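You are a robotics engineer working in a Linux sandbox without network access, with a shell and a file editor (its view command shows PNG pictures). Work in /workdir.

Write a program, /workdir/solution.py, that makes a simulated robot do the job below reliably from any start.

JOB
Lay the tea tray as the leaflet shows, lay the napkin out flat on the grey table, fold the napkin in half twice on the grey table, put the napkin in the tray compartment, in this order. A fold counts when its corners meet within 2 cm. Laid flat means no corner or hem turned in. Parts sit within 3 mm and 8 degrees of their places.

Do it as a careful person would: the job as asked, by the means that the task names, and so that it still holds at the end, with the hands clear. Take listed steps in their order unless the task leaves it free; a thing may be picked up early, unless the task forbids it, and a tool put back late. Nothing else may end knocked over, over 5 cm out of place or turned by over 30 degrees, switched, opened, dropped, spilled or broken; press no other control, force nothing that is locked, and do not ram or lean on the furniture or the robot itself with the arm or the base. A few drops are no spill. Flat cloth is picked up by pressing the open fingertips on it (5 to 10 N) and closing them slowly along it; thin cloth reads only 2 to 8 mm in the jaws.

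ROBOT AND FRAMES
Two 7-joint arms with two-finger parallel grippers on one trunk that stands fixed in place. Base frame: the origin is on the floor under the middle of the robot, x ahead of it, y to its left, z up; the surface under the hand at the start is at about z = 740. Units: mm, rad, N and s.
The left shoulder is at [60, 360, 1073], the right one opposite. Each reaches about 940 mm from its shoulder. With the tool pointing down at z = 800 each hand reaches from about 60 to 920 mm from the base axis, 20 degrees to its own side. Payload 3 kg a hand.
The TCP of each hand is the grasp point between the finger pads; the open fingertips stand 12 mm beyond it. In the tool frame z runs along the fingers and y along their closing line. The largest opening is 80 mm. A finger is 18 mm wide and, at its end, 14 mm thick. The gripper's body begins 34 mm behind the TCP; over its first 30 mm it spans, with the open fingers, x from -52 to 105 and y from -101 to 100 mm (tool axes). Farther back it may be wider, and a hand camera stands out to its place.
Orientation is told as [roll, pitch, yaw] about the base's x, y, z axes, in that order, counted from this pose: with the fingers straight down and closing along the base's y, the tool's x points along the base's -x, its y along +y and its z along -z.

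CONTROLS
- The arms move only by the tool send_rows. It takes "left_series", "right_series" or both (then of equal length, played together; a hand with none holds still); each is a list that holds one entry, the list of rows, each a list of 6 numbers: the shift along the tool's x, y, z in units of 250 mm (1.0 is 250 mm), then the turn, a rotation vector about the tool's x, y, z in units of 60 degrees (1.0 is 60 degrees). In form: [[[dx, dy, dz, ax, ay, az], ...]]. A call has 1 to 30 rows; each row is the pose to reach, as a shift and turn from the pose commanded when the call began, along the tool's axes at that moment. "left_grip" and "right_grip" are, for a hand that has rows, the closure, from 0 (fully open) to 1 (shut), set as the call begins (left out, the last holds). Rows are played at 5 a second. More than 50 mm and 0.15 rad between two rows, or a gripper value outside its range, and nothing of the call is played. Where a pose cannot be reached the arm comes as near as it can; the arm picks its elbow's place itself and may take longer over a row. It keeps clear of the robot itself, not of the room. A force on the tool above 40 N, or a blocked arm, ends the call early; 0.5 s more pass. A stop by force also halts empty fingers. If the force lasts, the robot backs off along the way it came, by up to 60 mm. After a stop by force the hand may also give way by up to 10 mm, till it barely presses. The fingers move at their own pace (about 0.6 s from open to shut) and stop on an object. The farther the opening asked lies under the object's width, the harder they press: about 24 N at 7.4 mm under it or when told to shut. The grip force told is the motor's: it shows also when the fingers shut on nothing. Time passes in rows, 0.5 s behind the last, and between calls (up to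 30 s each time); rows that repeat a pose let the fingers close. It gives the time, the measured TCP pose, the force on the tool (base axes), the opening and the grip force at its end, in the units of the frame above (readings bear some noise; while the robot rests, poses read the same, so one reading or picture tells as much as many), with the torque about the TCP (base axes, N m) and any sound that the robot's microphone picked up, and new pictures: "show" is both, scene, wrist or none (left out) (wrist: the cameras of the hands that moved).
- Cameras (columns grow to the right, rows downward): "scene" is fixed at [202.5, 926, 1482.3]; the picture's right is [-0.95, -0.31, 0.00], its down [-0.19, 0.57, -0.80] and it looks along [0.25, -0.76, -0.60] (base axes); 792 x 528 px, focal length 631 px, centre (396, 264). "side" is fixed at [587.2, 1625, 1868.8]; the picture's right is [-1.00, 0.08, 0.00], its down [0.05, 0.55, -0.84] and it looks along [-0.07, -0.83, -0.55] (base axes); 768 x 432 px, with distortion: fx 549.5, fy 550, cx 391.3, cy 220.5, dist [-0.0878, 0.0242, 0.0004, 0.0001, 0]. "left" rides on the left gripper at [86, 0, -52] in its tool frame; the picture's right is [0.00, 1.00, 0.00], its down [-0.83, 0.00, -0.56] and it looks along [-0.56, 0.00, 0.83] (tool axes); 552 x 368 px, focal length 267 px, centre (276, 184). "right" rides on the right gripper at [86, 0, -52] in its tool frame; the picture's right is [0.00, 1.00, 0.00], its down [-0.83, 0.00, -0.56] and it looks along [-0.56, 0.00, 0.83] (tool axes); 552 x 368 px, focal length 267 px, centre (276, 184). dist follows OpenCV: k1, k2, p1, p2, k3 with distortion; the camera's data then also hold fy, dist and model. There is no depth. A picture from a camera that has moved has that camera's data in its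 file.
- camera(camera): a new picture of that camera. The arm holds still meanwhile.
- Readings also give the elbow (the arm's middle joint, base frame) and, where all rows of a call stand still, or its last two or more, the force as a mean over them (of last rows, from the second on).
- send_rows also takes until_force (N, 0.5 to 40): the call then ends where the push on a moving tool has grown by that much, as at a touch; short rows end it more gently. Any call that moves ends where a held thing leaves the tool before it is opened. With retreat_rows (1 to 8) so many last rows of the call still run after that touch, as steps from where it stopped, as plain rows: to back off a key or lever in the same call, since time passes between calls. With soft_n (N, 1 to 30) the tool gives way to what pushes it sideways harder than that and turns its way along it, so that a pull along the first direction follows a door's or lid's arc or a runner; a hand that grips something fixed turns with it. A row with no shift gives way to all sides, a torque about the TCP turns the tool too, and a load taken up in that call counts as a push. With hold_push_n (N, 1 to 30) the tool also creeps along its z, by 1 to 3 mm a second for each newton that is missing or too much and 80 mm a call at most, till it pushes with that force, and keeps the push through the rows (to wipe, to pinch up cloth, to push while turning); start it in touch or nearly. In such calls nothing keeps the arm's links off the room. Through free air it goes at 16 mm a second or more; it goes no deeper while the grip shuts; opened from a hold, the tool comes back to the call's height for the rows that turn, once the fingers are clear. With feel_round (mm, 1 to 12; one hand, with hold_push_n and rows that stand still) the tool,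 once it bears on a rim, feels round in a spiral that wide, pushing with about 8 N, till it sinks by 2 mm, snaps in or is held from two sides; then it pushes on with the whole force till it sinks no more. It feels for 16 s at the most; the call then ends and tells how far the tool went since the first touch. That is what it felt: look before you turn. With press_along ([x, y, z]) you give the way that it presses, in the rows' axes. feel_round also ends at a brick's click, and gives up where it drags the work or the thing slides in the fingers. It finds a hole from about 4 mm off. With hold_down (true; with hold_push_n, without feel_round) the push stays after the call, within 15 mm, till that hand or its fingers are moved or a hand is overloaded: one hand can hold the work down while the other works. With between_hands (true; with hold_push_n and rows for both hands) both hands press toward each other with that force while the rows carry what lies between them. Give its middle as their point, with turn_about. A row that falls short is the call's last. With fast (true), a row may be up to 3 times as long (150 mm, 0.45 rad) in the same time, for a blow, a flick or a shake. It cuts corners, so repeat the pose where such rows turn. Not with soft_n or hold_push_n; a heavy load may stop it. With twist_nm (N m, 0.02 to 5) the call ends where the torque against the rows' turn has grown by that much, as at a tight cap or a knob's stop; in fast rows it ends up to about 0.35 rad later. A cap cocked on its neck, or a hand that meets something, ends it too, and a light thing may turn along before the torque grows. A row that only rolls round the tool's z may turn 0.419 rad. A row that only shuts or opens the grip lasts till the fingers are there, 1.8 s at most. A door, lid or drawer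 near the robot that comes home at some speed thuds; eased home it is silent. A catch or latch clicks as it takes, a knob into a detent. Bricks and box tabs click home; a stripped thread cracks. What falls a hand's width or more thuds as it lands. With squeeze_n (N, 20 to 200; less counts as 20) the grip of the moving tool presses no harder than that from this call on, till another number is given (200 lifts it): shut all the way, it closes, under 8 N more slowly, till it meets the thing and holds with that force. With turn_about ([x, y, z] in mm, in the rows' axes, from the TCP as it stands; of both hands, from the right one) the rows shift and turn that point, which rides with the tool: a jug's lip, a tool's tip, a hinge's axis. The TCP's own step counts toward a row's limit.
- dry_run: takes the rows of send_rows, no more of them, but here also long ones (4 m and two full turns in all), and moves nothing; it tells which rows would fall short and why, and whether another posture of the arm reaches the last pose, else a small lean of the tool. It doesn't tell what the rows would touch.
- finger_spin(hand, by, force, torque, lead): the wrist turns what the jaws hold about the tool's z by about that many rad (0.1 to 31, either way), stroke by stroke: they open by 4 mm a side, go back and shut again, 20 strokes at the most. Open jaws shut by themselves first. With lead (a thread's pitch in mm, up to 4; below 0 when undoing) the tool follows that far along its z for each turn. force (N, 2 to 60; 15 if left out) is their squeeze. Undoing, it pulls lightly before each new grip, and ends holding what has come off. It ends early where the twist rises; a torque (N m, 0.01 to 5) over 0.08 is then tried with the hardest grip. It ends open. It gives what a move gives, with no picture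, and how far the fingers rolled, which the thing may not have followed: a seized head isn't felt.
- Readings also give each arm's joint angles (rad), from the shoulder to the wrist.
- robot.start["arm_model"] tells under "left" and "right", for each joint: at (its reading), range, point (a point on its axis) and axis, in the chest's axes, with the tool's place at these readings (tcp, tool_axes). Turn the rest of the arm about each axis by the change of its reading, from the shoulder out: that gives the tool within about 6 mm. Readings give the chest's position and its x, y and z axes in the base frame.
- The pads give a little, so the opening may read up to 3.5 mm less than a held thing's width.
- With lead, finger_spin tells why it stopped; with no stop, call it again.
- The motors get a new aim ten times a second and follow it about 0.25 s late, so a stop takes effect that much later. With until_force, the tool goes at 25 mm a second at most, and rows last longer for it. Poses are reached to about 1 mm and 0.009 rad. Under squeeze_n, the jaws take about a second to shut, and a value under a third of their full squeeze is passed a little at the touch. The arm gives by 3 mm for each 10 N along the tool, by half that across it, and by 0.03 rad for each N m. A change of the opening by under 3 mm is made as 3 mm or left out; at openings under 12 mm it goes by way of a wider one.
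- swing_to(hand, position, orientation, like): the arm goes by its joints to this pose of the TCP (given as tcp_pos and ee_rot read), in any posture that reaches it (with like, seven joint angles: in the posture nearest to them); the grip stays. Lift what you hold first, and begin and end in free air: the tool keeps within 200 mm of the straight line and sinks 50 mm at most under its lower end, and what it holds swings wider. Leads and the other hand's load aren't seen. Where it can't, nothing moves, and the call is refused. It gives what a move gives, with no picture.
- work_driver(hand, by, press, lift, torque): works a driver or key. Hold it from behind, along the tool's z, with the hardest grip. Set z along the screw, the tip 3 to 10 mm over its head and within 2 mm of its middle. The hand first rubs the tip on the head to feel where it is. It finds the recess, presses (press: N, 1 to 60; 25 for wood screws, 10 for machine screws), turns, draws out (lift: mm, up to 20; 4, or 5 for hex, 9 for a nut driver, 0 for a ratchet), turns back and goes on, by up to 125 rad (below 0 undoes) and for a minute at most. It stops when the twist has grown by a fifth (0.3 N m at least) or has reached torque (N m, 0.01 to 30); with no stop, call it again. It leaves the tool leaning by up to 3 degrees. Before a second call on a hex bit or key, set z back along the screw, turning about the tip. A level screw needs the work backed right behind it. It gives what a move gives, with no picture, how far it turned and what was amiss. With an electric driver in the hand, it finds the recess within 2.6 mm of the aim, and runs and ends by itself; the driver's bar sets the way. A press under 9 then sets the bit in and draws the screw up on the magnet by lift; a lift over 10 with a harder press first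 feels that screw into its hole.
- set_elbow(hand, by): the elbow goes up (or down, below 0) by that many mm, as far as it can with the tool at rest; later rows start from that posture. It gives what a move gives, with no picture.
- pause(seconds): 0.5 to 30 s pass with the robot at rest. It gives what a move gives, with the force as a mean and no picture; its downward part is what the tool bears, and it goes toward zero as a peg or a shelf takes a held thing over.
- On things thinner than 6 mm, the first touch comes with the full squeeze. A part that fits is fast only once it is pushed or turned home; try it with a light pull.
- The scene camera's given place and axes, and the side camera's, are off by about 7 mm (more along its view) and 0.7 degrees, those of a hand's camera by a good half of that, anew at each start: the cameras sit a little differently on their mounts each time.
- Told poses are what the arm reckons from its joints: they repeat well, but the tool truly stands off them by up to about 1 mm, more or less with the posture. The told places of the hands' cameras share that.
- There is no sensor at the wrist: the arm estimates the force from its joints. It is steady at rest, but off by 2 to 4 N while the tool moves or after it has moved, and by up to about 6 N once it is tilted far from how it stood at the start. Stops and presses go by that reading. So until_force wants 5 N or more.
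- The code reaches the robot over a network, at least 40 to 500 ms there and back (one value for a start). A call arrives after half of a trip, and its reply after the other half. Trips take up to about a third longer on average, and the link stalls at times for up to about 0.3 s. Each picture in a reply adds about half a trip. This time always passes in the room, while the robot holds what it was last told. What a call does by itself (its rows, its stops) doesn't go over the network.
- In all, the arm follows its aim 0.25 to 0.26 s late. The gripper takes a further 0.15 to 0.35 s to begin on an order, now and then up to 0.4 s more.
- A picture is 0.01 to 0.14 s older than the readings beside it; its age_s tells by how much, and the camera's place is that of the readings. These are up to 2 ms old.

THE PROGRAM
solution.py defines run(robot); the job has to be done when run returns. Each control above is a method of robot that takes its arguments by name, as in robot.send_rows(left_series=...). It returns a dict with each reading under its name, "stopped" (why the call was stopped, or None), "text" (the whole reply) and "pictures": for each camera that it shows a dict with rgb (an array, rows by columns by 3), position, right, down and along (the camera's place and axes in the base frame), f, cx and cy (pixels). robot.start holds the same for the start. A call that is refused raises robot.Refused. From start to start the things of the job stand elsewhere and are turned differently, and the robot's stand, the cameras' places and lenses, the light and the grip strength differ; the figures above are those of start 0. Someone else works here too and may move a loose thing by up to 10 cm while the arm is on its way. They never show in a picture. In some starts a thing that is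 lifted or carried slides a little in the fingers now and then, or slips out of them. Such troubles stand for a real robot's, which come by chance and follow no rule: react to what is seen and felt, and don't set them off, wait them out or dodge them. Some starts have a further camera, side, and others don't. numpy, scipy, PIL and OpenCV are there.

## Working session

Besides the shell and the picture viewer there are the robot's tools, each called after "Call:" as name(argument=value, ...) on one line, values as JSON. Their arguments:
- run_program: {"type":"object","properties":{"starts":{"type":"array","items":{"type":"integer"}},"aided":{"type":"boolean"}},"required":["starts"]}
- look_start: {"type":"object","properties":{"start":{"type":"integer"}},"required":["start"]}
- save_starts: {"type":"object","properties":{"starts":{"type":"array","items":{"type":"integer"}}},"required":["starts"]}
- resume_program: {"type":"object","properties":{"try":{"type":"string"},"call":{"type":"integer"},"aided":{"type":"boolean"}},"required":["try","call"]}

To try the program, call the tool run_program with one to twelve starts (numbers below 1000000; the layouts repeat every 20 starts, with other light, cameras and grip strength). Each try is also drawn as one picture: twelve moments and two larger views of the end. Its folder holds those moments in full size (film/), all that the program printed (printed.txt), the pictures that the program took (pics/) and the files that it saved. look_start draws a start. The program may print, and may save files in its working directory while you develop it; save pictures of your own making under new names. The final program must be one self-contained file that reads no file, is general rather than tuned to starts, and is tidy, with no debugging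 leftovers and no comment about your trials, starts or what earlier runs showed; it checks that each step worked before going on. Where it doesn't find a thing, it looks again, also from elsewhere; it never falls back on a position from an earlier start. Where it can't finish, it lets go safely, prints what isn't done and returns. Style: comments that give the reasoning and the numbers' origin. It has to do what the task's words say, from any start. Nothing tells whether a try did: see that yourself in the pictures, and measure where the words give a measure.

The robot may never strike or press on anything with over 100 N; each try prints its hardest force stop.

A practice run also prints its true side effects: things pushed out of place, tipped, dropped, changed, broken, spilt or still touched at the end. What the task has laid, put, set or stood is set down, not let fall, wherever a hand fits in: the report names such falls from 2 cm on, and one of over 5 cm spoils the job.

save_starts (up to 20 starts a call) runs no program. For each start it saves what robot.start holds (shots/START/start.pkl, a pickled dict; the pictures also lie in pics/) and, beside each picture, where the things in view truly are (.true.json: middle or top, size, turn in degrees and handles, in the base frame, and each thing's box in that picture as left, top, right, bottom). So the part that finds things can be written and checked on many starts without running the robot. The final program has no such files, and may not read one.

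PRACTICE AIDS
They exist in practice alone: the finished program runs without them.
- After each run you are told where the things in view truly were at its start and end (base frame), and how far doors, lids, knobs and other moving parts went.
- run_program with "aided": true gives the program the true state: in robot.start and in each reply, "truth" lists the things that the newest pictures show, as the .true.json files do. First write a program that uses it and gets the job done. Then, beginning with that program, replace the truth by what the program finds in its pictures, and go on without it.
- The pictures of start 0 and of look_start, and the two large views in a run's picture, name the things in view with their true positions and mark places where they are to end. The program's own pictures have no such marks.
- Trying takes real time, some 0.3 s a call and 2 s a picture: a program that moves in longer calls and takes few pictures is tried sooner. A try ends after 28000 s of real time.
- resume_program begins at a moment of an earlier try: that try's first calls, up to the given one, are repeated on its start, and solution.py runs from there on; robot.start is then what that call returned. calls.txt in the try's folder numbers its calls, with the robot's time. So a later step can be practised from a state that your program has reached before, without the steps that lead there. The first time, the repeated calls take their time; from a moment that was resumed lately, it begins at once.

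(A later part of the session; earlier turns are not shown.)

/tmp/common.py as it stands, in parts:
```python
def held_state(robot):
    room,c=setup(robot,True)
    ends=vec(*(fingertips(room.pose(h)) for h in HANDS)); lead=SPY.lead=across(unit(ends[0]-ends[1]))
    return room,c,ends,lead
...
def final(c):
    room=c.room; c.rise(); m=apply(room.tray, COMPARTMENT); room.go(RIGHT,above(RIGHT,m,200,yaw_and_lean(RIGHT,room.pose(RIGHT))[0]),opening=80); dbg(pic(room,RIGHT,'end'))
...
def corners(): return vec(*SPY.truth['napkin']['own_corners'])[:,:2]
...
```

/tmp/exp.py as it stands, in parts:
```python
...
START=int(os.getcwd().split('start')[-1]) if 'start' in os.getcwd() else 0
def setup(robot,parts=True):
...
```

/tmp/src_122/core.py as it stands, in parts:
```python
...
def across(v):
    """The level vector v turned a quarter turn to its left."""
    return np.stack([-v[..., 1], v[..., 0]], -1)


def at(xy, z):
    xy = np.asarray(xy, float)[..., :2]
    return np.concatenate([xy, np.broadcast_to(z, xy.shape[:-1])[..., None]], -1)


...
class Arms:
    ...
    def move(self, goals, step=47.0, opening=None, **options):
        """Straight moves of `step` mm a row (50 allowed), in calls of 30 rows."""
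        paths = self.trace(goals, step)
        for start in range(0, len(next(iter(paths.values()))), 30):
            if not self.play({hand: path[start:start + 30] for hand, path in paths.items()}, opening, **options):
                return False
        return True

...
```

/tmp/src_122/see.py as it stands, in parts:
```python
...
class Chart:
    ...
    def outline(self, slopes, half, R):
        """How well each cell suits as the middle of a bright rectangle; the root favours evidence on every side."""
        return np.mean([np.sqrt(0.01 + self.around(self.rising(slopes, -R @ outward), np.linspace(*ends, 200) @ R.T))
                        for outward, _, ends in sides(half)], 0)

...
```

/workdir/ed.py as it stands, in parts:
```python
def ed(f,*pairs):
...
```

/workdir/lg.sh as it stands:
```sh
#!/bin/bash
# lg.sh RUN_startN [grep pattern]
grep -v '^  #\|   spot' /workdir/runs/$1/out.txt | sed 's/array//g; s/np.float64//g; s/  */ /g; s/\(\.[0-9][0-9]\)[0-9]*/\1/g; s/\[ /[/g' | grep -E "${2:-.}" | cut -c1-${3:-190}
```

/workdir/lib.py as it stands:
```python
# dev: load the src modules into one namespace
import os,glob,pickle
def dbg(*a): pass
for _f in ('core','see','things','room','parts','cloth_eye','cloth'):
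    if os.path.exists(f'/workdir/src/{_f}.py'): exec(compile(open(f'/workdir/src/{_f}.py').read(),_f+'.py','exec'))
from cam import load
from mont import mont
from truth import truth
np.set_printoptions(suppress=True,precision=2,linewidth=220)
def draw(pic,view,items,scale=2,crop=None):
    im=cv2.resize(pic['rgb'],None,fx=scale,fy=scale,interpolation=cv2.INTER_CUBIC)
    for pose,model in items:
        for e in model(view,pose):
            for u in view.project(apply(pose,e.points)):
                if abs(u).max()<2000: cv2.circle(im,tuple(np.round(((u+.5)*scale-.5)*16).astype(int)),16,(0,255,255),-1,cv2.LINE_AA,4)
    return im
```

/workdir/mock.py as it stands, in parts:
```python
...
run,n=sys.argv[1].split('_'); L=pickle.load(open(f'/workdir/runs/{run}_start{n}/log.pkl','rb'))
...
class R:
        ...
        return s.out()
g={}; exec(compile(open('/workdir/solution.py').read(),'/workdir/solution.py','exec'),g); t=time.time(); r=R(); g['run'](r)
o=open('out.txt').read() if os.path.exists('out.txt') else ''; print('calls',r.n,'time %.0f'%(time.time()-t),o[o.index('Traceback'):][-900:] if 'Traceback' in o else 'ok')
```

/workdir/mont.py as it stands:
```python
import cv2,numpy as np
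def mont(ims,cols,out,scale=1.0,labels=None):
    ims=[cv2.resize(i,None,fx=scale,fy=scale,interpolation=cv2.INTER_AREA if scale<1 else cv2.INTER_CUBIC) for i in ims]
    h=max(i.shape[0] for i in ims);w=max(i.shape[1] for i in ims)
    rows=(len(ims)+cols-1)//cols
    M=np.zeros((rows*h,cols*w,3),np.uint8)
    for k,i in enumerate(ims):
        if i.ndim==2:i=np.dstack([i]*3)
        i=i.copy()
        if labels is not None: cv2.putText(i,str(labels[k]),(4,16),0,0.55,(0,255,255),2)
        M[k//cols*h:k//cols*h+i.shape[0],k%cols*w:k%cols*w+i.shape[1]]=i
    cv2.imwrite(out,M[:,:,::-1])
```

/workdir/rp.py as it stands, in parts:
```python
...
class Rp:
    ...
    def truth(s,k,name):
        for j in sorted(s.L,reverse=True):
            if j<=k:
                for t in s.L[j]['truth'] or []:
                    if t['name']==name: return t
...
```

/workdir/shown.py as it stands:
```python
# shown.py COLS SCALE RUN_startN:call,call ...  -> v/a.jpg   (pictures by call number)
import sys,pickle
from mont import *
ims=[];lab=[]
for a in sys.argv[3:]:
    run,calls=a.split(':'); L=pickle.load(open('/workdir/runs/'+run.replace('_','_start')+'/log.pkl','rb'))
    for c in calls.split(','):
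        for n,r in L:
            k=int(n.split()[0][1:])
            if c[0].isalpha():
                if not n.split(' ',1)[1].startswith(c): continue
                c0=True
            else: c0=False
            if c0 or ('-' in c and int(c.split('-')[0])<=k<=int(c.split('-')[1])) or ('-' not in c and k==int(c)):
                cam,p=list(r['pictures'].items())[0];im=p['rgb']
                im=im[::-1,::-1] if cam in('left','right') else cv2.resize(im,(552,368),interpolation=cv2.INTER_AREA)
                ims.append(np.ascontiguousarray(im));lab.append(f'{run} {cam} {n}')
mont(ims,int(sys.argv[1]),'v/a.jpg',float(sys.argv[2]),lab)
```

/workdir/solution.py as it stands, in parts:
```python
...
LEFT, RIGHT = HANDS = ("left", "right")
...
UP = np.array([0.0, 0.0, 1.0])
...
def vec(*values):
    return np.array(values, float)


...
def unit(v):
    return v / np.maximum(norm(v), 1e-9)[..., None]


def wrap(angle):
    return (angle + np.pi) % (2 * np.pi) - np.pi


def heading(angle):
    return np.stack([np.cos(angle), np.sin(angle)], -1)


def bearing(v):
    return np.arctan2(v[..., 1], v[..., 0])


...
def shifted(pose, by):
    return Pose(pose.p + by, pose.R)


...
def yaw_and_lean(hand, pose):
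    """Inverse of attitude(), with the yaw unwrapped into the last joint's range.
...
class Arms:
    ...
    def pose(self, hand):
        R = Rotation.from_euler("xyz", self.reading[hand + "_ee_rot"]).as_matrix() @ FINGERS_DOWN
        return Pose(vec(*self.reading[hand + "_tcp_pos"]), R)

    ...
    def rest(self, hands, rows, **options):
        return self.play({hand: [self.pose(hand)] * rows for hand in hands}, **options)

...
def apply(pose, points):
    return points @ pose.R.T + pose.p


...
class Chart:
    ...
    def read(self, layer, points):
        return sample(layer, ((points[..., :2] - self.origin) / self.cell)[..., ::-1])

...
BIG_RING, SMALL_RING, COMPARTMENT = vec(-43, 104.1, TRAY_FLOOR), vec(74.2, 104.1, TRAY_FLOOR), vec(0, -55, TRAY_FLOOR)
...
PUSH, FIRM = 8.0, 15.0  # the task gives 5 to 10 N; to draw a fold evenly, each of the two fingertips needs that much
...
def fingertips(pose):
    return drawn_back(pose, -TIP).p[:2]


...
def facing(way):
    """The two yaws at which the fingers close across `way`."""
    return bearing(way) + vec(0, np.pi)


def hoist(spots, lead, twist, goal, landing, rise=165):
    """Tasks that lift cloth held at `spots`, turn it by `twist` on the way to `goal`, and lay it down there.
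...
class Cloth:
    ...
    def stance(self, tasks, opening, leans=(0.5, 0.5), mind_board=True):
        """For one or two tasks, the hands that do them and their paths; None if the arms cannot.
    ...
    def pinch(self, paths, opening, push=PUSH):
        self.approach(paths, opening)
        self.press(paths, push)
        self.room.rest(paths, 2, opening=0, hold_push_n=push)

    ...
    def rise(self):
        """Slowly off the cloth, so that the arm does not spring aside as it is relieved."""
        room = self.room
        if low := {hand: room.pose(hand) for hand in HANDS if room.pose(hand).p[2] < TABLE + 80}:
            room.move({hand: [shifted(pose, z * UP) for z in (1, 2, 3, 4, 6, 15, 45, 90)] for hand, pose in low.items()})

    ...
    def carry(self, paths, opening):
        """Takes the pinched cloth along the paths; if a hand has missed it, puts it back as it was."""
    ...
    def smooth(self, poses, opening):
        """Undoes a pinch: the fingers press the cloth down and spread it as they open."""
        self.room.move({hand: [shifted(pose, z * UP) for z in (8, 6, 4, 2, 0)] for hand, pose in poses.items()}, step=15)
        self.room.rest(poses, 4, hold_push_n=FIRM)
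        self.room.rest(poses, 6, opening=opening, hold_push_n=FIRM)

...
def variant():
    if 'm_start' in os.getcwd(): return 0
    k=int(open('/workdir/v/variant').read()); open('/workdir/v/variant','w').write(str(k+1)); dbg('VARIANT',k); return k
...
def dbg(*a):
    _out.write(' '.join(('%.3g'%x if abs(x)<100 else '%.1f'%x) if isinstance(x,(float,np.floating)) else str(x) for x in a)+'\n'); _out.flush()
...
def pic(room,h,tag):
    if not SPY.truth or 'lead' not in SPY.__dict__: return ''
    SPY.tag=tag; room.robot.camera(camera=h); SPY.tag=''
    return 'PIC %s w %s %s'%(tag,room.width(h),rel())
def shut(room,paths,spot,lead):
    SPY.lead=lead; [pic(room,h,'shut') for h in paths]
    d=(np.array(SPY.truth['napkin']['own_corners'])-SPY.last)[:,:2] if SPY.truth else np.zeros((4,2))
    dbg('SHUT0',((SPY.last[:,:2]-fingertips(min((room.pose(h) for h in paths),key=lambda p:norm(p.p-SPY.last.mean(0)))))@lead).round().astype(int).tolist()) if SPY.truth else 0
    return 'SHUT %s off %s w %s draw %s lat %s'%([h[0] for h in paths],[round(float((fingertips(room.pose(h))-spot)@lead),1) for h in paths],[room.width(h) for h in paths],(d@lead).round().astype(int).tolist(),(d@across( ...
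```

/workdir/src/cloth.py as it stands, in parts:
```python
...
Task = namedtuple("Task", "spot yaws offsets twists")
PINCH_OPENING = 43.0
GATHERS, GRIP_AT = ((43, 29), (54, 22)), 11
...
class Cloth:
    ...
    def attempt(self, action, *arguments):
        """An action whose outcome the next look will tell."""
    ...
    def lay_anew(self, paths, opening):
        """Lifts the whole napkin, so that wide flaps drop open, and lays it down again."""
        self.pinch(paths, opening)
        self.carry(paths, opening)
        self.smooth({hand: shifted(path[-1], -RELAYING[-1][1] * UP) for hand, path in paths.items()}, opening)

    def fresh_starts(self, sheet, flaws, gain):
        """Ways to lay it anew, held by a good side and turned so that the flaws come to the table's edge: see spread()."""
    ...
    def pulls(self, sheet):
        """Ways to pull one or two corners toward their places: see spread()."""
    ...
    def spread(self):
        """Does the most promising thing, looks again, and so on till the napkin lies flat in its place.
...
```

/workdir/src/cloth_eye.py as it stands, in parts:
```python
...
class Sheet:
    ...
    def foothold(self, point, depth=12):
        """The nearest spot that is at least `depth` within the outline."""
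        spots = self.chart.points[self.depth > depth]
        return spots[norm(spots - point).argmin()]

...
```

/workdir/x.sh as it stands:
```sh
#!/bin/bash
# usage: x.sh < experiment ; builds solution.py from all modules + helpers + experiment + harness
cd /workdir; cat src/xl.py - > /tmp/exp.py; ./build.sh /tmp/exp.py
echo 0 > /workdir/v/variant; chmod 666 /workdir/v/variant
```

View /workdir/v/a.jpg

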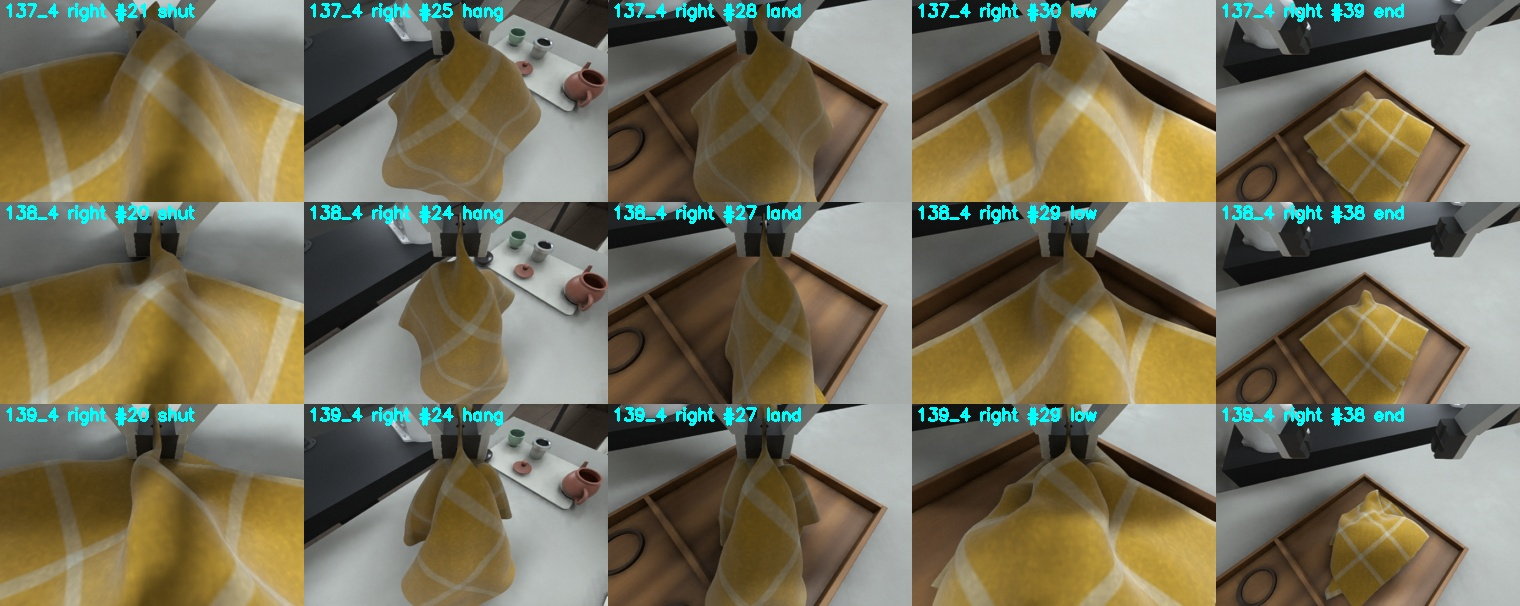

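```bash
cd /workdir
cat > /tmp/e6.py <<'E'
def run(robot):
    room,c,ends,lead=held_state(robot)
    v=variant()
    room.rest(HANDS,3,opening=60); c.rise(); pic(room,RIGHT,'rel'); SPY.last=vec(*SPY.truth['napkin']['own_corners']); side=unit(ends[0]-ends[1])
    diag=-unit(lead+side); C=corners(); tip=(C@lead).min()*lead+(C@side).min()*side
    bite,opening=((32,76),(48,80),(24,60))[v]
    spot=tip-bite*diag; e=112-bite
    landing=[(-150,250),(-90,170),(-30,110),(e-25,55),(e,32),(e-4,14),(e-10,8)]
    for twist in sorted(wrap(bearing(room.tray.R[:,0])+np.arange(4)*np.pi/2-bearing(lead)),key=abs):
        [task]=hoist(spot[None],diag,twist,apply(room.tray,COMPARTMENT),landing,250)
        if paths:=c.stance([task._replace(yaws=facing(diag))],40): break
    way=heading(bearing(diag)+twist); [(h,path)]=paths.items(); dbg('PIC plan',h,twist,way,yaw_and_lean(h,path[0]))
    c.pinch(paths,opening,FIRM); dbg(shut(room,paths,spot,lead))
    c.carry({h:path[:-2]},opening); SPY.lead=heading(bearing(lead)+twist); dbg(pic(room,h,'low'))
    c.smooth({h:shifted(path[-1],-8*UP)},60); dbg(pic(room,h,'open'))
    final(c)
E
cat /tmp/common.py /tmp/e6.py | ./x.sh;  cp solution.py /tmp/keep.py; python3 - <<'E'
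s=open('/workdir/solution.py').read()
s=s.replace("ends=vec(*(fingertips(room.pose(h)) for h in HANDS));","ends=vec([463.7,142],[463.7,-2]);")
open('/workdir/solution.py','w').write(s)
E
python3 mock.py 131_4 | tail -3; grep "PIC plan" /tmp/m_start4/out.txt; cp /tmp/keep.py solution.py
```

```text
2149 solution.py
calls 17 time 3 ok
PIC plan right 0.436 [ 0.9 -0.3] (np.float64(2.3561944901923444), array([-0., -0.]), np.float64(0.9607707629664777))
```

Call:
resume_program(try="129_start4", call=188, aided=true)

```text
start 4: the program ran to its end; ended at 417 s after 25 calls; force stops 0; side effects: none; picture: runs/140_start4/film.png
truly, at the start (base frame, mm): tea tray middle [487.0, -267.0, 752.0], turned -155.0 degrees; clay teapot middle [574.0, 445.0, 779.0], turned -70.0 degrees; tea infuser middle [434.0, 510.0, 773.0], turned -89.0 degrees; teapot lid middle [435.0, 426.0, 763.0], turned -89.0 degrees; cup saucer middle [319.0, 388.0, 756.0], turned 29.0 degrees; tea cup middle [351.0, 514.0, 769.0], turned -89.0 degrees; napkin middle [508.0, 66.0, 761.0], its own corners [[414.0, 42.0, 741.0], [453.0, 141.0, 741.0], [524.0, 125.0, 743.0], [541.0, -47.0, 741.0]], 28% lying open; grey table top [585.0, 58.0, 740.0], turned 90.0 degrees; tray compartment top [464.0, -217.0, 748.0], turned -155.0 degrees; leaflet middle [809.0, 93.0, 873.0], turned -90.0 degrees
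truly, at the end (base frame, mm): tea tray middle [487.0, -267.0, 752.0], turned -155.0 degrees; clay teapot middle [574.0, 445.0, 779.0], turned -70.0 degrees; tea infuser middle [434.0, 510.0, 773.0], turned -89.0 degrees; teapot lid middle [435.0, 426.0, 763.0], turned -89.0 degrees; cup saucer middle [319.0, 388.0, 756.0], turned 29.0 degrees; tea cup middle [351.0, 514.0, 769.0], turned -89.0 degrees; napkin middle [466.0, -206.0, 759.0], its own corners [[565.0, -218.0, 754.0], [563.0, -234.0, 765.0], [568.0, -245.0, 767.0], [553.0, -228.0, 749.0]], 21% lying open; grey table top [585.0, 58.0, 740.0], turned 90.0 degrees; tray compartment top [464.0, -217.0, 748.0], turned -155.0 degrees; white parts board middle [449.0, 469.0, 744.0], turned -89.0 degrees
```

Call:
resume_program(try="129_start4", call=188, aided=true)

```text
start 4: the program ran to its end; ended at 419 s after 25 calls; force stops 0; side effects: none; picture: runs/141_start4/film.png
truly, at the start (base frame, mm): tea tray middle [487.0, -267.0, 752.0], turned -155.0 degrees; clay teapot middle [574.0, 445.0, 779.0], turned -70.0 degrees; tea infuser middle [434.0, 510.0, 773.0], turned -89.0 degrees; teapot lid middle [435.0, 426.0, 763.0], turned -89.0 degrees; cup saucer middle [319.0, 388.0, 756.0], turned 29.0 degrees; tea cup middle [351.0, 514.0, 769.0], turned -89.0 degrees; napkin middle [508.0, 66.0, 761.0], its own corners [[414.0, 42.0, 741.0], [453.0, 141.0, 741.0], [524.0, 125.0, 743.0], [541.0, -47.0, 741.0]], 28% lying open; grey table top [585.0, 58.0, 740.0], turned 90.0 degrees; tray compartment top [464.0, -217.0, 748.0], turned -155.0 degrees; leaflet middle [809.0, 93.0, 873.0], turned -90.0 degrees
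truly, at the end (base frame, mm): tea tray middle [487.0, -267.0, 752.0], turned -155.0 degrees; clay teapot middle [574.0, 445.0, 779.0], turned -70.0 degrees; tea infuser middle [434.0, 510.0, 773.0], turned -89.0 degrees; teapot lid middle [435.0, 426.0, 763.0], turned -89.0 degrees; cup saucer middle [319.0, 388.0, 756.0], turned 29.0 degrees; tea cup middle [351.0, 514.0, 769.0], turned -89.0 degrees; napkin middle [459.0, -210.0, 752.0], its own corners [[560.0, -245.0, 750.0], [559.0, -250.0, 755.0], [560.0, -256.0, 766.0], [548.0, -251.0, 749.0]], 26% lying open; grey table top [585.0, 58.0, 740.0], turned 90.0 degrees; tray compartment top [464.0, -217.0, 748.0], turned -155.0 degrees; white parts board middle [449.0, 469.0, 744.0], turned -89.0 degrees
```

```bash
cd /workdir; for r in 140 141; do ./lg.sh ${r}_start4 "PIC|SHUT |Error|FAIL" 200; echo; done; python3 shown.py 4 0.65 140_4:shut,hang,low,end 141_4:shut,hang,low,end
```

```text
PIC plan right 0.44 [0.9 -0.3] ((2.34), ([-0., -0.]), (0.95))
SHUT ['r'] off [-1.7] w [4.3] draw [2, 5, 3, -12] lat [-2, -4, 3, -12]
PIC lift w 4.3 HANG [33, 8, 8, 30]
PIC hang w 4.3 HANG [33, 7, 8, 29]
PIC low w 4.3 HANG [33, 6, 7, 30]
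PIC open w 59.8 HANG [28, 16, 17, 35]
PIC end w 79.9 REL back [8, 0, -1, -7] side [-11, 3, 15, -7] max 30 top 785 open 0.21

PIC plan right 0.44 [0.9 -0.3] ((2.34), ([-0., -0.]), (0.92))
SHUT ['r'] off [-1.2] w [5.4] draw [6, 4, -6, -5] lat [-2, -8, -6, -15]
PIC lift w 5.4 HANG [15, 6, 5, 21]
PIC hang w 5.0 HANG [14, 5, 1, 20]
PIC low w 5.0 HANG [15, 6, 3, 19]
PIC open w 59.8 REL back [3, 3, 2, -8] side [-3, -1, 7, -3] max 22 top 773 open 0.25
PIC end w 79.9 REL back [5, 2, 1, -8] side [-4, 0, 6, -3] max 21 top 769 open 0.26
```

View /workdir/v/a.jpg

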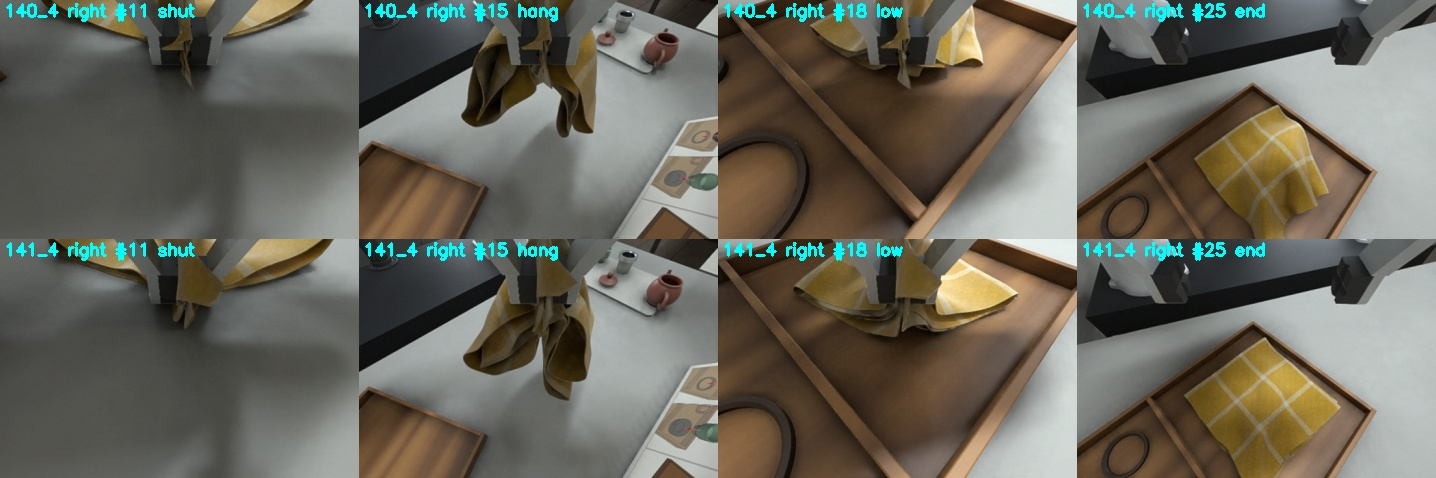

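```bash
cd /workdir
for s in 56 51; do ./lg.sh 122_start$s "^DO" 60 | awk '{printf "%d:%s%s ", NR-1,$2,$3}'; echo; done; cat tops.py | head -20; python3 tops.py 122 56,51 "7:15" 0.45 4
```

```text
0:teapot[0.6 1:teapot[0.1 2:infuser[-0.5 3:infuser[0.5 4:lid[0.3 5:lid[0.4 6:saucer[0.3 7:saucer[0.4 8:cup[-0.1 9:cup[-0.3 10:drag(2, 11:drag(1, 12:drag(0, 13:drag(0, 14:drag(0, 15:drag(0, 16:drag(0, 17:drag(1, 18:drag(2, 19:drag(0, 20:drag(0, 21:drag(0, 22:drag(1, 23:drag(0, 24:drag(0, 25:drag(1, 26:drag(0, 27:drag(2, 28:drag(0, 29:scrape5 30:drag('pleat', 31:skim5 32:skim6 33:drag(0, 34:drag(0, 35:scrape3 36:skim7 37:drag(0, 38:tweak7 39:drag('pleat', 
0:teapot[0.3 1:teapot[-0.3 2:infuser[0.8 3:infuser[0.6 4:lid[0.6 5:saucer[0.6 6:saucer[-0.3 7:cup[0.2 8:cup[0.2 9:drag(1, 10:drag(0, 11:drag(2, 12:drag(0, 13:drag(1, 14:drag(1, 15:drag(0, 16:drag(0, 17:scrape4 18:drag(0, 19:scrape3 20:drag(2, 21:skim1 22:skim2 23:skim3 24:tweak2 25:drag(1, 26:drag('pleat', 27:tweak1 28:drag(0, 29:drag('pleat', 30:drag('pleat', 31:dragsquare 32:skim1 33:skim2 34:drag(2, 35:drag('pleat', 36:drag(0, 37:drag('pleat', 38:drag(0, 
# tops.py RUN [starts] [sel] [scale] : ortho pictures of the napkin at every 'top' look -> v/a.jpg
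import sys,re
exec(open('/workdir/lib.py').read())
def mounts(d):
    m={}
    for l in open(d+'/out.txt'):
        if l.startswith('MOUNT'):
            m[l.split()[1]]=np.array([float(x) for x in re.search(r'\[(.*?)\]',l).group(1).split()])/[1,1,1,57,57,57]
    return m
def pairs(d):
    L=pickle.load(open(d+'/log.pkl','rb')); M=mounts(d); G={}
    for n,r in L:
        if ' top' in n:
            h,p=list(r['pictures'].items())[0]; t=[t for t in r['truth'] or [] if t['name']=='napkin']
            G.setdefault(n.split(' ',1)[1],[]).append((h,p,r['state'][h+'_width'],t[0] if t else None,n.split()[0]))
    return M,G
def views_of(M,g): return [View(p,M.get(h,np.zeros(6))).hide_fingers(w) for h,p,w,t,n in g]
if __name__=='__main__':
    run=sys.argv[1]; D=sorted(glob.glob(f'/workdir/runs/{run}_start*'),key=lambda d:int(d.split('start')[1]))
    if len(sys.argv)>2 and sys.argv[2]: D=[f'/workdir/runs/{run}_start{s}' for s in sys.argv[2].split(',')]
```

View /workdir/v/a.jpg

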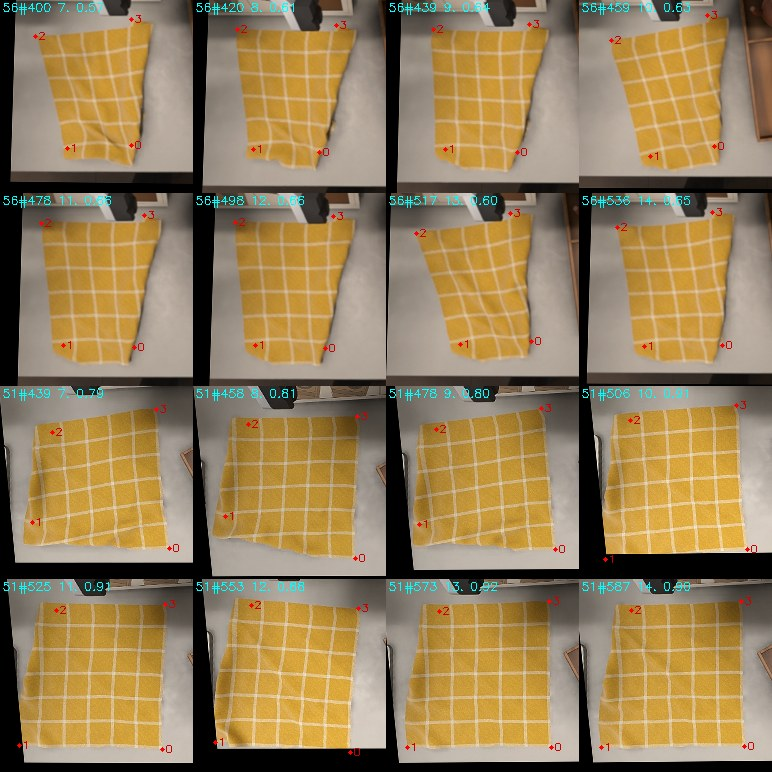

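```bash
cd /workdir; python3 tops.py 122 56,51 "1:7" 0.55 6;  ./lg.sh 122_start56 "^DO drag|^NAP" 170 | head -10; for d in runs/122_start* runs/123_start*; do echo -n "$(basename $d): "; grep "^SEE" $d/out.txt | awk '{printf "%d ", $6*100}' | cut -c1-150; done
```

```text
NAP [[442, 133, 741], [479, 235, 741], [588, 213, 741], [569, 46, 741]] 0.23 800.0 [108.5 111.2 168.1 153.9] 
NAP [[442, 133, 741], [479, 235, 741], [588, 213, 741], [569, 46, 741]] 0.23 800.0 [108.5 111.2 168.1 153.9] 
DO drag (2, 3) 818.7 ['right', 'left'] [([457.0, 133.0], [-47.0, -88.0]), ([561.0, 58.0], [38.0, -93.0])]
NAP [[402, 42, 741], [441, 167, 741], [563, 155, 741], [610, -40, 741]] 0.32 793.0 [130.9 122.6 200.6 223.6] 
DO drag (1, 3) 568.2 ['left', 'right'] [([435.0, 157.0], [-87.0, 12.0]), ([573.0, -30.0], [57.0, -64.0])]
NAP [[388, 56, 741], [357, 179, 741], [632, 165, 741], [645, -62, 741]] 0.55 774.0 [126.8 275.4 227.4 282.8] 
DO drag (0, 1) 46.2 ['left', 'right'] [([618.0, 153.0], [0.0, 33.0]), ([346.0, 168.0], [-5.0, 17.0])]
NAP [[388, 56, 741], [353, 194, 741], [630, 198, 741], [651, -40, 741]] 0.57 778.0 [142.4 277. 238.9 280. ] 
DO drag (0, 2) 151.1 ['left', 'right'] [([617.0, 184.0], [9.0, -0.0]), ([438.0, 14.0], [-68.0, -74.0])]
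NAP [[372, 39, 741], [365, 169, 741], [635, 195, 741], [628, -30, 741]] 0.55 770.0 [130.2 271.2 225.1 265.1] 
122_start40: 27 
122_start43: 25 
122_start44: 28 28 49 57 83 104 53 27 20 
122_start47: 22 24 
122_start49: 26 30 
122_start51: 24 24 46 49 70 72 75 83 86 84 96 96 94 97 96 93 93 89 95 95 94 94 96 96 96 94 90 97 96 94 95 
122_start52: 23 24 
122_start53: 25 
122_start54: 27 27 36 44 78 88 88 97 94 92 102 103 103 53 28 22 
122_start55: 28 28 28 50 58 75 92 98 100 100 96 99 97 98 104 107 53 27 22 
122_start56: 23 23 33 57 59 57 60 59 64 67 66 69 69 63 68 70 64 74 74 74 84 90 90 90 89 99 101 102 101 103 100 
122_start58: 28 
123_start13: 26 40 73 86 103 104 52 27 28 
123_start14: 27 36 78 92 100 102 104 51 51 51 51 
123_start17: 26 41 78 85 102 104 52 27 28 
123_start18: 28 40 73 90 91 98 97 105 103 103 86 97 101 102 102 85 103 105 53 27 28 
123_start2: 25 50 64 84 87 93 97 95 105 52 52 52 30 28 
123_start22: 24 52 62 71 85 83 86 85 87 89 89 88 95 93 98 102 102 99 70 80 81 80 84 83 84 94 81 94 94 85 98 97 100 100 99 100 80 80 78 81 79 70 84 83 85 
123_start24: 28 49 57 83 79 85 89 86 87 89 83 96 99 105 107 53 26 24 
123_start33: 25 39 56 79 94 102 102 99 83 96 98 61 87 102 94 103 82 95 99 98 99 78 91 92 96 98 96 85 98 103 103 103 83 96 98 93 98 102 53 27 
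123_start34: 27 39 63 74 89 87 96 99 99 100 84 96 98 98 92 101 99 100 97 78 94 91 96 96 95 98 98 72 84 87 87 86 87 77 90 91 91 91 91 78 86 93 44 58 93 
123_start37: 26 39 76 71 78 81 85 92 68 75 100 100 99 84 88 93 64 74 95 50 53 55 68 67 75 74 76 76 58 64 69 61 68 71 70 64 73 81 86 96 95 95 94 95 96 
123_start38: 27 41 71 87 88 54 67 83 85 102 103 103 104 104 104 87 101 105 106 106 82 89 89 89 88 90 91 93 91 92 91 68 73 73 68 73 75 74 82 82 80 80 80 72 79 
123_start4: 27 48 58 94 103 104 105 52 26 28 
```

View /workdir/v/a.jpg

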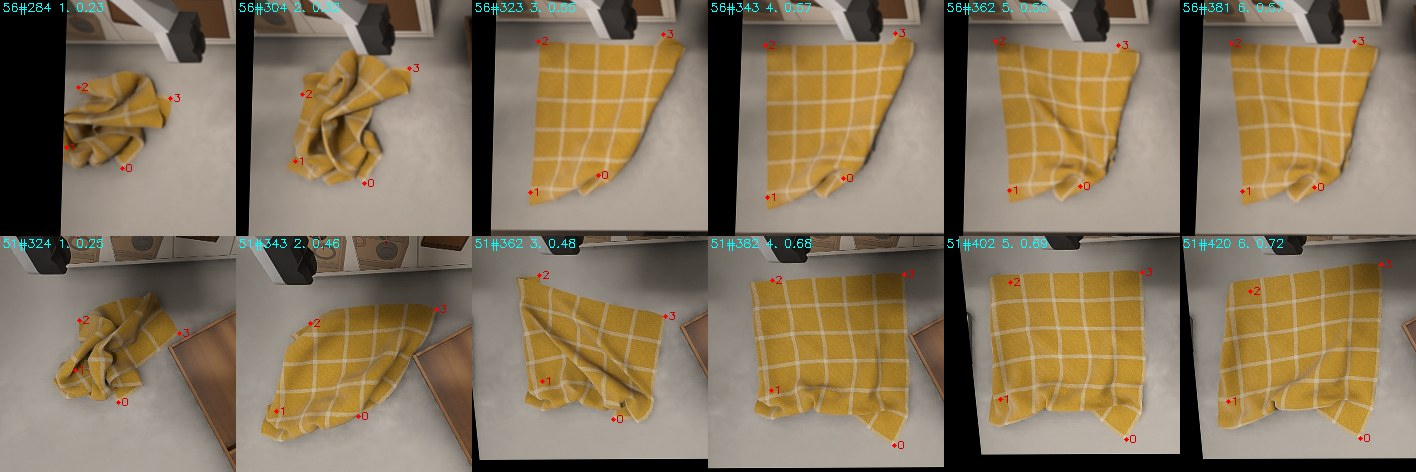

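```bash
cd /workdir; cat ed.py; cp -r src /tmp/src_141; cat > /tmp/ed1.py <<'E'
from ed import ed
ed('cloth',
 "GATHERS, GRIP_AT = ((43, 29), (54, 22)), 11","GATHERS, GRIP_AT = ((43, 29), (64, 30)), 11",
 "RELAYING = [(-195, 280), (-100, 200), (60, 55), (100, 40), (85, 20), (75, 8)]\n","",
 ("    def lay_anew(","    def pulls("),'''    def unfurl(self, paths, opening):
        """Peels a folded edge back till the flap beneath it lies outward, and brings the edge back low."""
        self.pinch(paths, opening)
        self.carry({hand: path[:-1] for hand, path in paths.items()}, opening)
        dbg(pic(self.room, max(paths), 'peel'))
        self.room.move({hand: path[-1] for hand, path in paths.items()}, step=15)
        self.smooth({hand: path[0] for hand, path in paths.items()}, opening)

''',
 "*self.fresh_starts(sheet, flaws, 12 * stalled), ","",
 '''            if action == self.lay_anew:
                tried, best = Counter(), 0
''','',
 "def swept(landing",'''def peeling(spot, outward, flap):
    """The task of unfurl(), for a flap of this width: up till it hangs free, then down and inward so that it trails."""
    high = flap + 35
    way = [(0, 0), (0, 30), (0.2 * high, high), (0.9 * high, 0.45 * high), (1.3 * high, 18), (0, 12)]
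    return Task(spot, facing(across(outward)), vec(*(at(-inward * outward, height) for inward, height in way)), np.zeros(len(way)))


def swept(landing''')
E
python3 /tmp/ed1.py
cat > /tmp/e7.py <<'E'
def run(robot):
    room,c=setup(robot,2); SPY.lead=vec(1,0)
    s=c.look(); t=s.tips
    if START==56: way=unit(vec(-0.45,-1)); spot=s.outline[np.argmax(s.outline@way-0.01*abs((s.outline-s.middle)@across(way))**2)]; f=130
    else: way=unit(vec(0.3,1)); spot=t[0]-vec(15,0); f=40
    paths=c.stance([peeling(s.foothold(spot,28),way,f)],PINCH_OPENING); dbg('DO',spot,way,paths and list(paths))
    c.attempt(c.unfurl,paths,PINCH_OPENING)
    look=c.look; n=[0]
    def limited():
        n[0]+=1; s=look()
        if n[0]>=3: raise SystemError
        return s
    c.look=limited
    try: c.spread()
    except SystemError: pass
E
cat /tmp/common.py /tmp/e7.py | ./x.sh; python3 mock.py 122_56 323; grep ^DO /tmp/m_start56/out.txt; python3 mock.py 122_51 573; grep ^DO /tmp/m_start51/out.txt
```

```text
def ed(f,*pairs):
    p='/workdir/src/'+f+'.py'; s=open(p).read()
    for a,b in zip(pairs[::2],pairs[1::2]):
        if isinstance(a,tuple):
            i=s.index(a[0]); j=s.index(a[1],i) if a[1] else len(s); s=s[:i]+b+s[j:]
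        else:
            assert s.count(a)==1,(s.count(a),a); s=s.replace(a,b)
    open(p,'w').write(s)
2143 solution.py
calls 51 time 12 ok
DO [472.5  -7.7] [-0.4 -0.9] ['left']
DO drag (0, 2) 291.7 ['left', 'right'] [([580.0, 177.0], [49.0, 5.0]), ([372.0, 81.0], [-68.0, -73.0])]
DO drag (0, 3) 87.4 ['left', 'right'] [([578.0, 162.0], [48.0, 12.0]), ([607.0, -57.0], [25.0, -43.0])]
calls 53 time 11 ok
DO [684.7 313.6] [0.3 1. ] ['left']
DO drag (0, 3) 82.7 ['left', 'right'] [([680.0, 306.0], [30.0, -10.0]), ([697.0, 96.0], [13.0, -67.0])]
DO drag (2, 3) 47.3 ['right', 'left'] [([417.0, 64.0], [-3.0, -47.0]), ([704.0, 97.0], [9.0, -81.0])]
```

Call:
resume_program(try="122_start56", call=323, aided=true)

```text
start 56: the program ran to its end; ended at 606 s after 71 calls; force stops 1, the hardest at 40 N; side effects: none; picture: runs/142_start56/film.png
truly, at the start (base frame, mm): tea tray middle [548.0, -278.0, 752.0], turned -83.0 degrees; clay teapot middle [599.0, 439.0, 779.0], turned -78.0 degrees; tea infuser middle [478.0, 567.0, 764.0], turned -96.0 degrees; teapot lid middle [487.0, 422.0, 763.0], turned 174.0 degrees; cup saucer middle [339.0, 409.0, 753.0], turned -19.0 degrees; tea cup middle [400.0, 524.0, 769.0], turned 75.0 degrees; napkin middle [521.0, 157.0, 758.0], its own corners [[442.0, 133.0, 741.0], [479.0, 235.0, 741.0], [588.0, 213.0, 741.0], [569.0, 46.0, 741.0]], 23% lying open; grey table top [635.0, 108.0, 740.0], turned 90.0 degrees; tray compartment top [494.0, -285.0, 748.0], turned -83.0 degrees; leaflet middle [762.0, 125.0, 873.0], turned -90.0 degrees; white parts board middle [496.0, 441.0, 744.0], turned -97.0 degrees
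truly, at the end (base frame, mm): tea tray middle [548.0, -278.0, 752.0], turned -83.0 degrees; clay teapot middle [646.0, -223.0, 779.0], turned -82.0 degrees; tea infuser middle [646.0, -223.0, 795.0], turned 30.0 degrees; teapot lid middle [647.0, -223.0, 828.0], turned 91.0 degrees; cup saucer middle [661.0, -339.0, 756.0], turned -118.0 degrees; tea cup middle [661.0, -338.0, 776.0], turned -28.0 degrees; napkin middle [457.0, -27.0, 749.0], its own corners [[395.0, -163.0, 741.0], [375.0, 91.0, 741.0], [543.0, -84.0, 741.0], [405.0, -129.0, 749.0]], 36% lying open; grey table top [635.0, 108.0, 740.0], turned 90.0 degrees; tray compartment top [494.0, -285.0, 748.0], turned -83.0 degrees; leaflet middle [762.0, 125.0, 873.0], turned -90.0 degrees; white parts board middle [496.0, 441.0, 744.0], turned -97.0 degrees
truly, parts that move: pizza box left back ear turns from 90 (shut) to 0 (open) degrees: 0 at the start, 0 to 0 on the way, 0 at the end; pizza box left lid wing turns from 90 (shut) to 0 (open) degrees: 0 at the start, 0 to 0 on the way, 0 at the end
```

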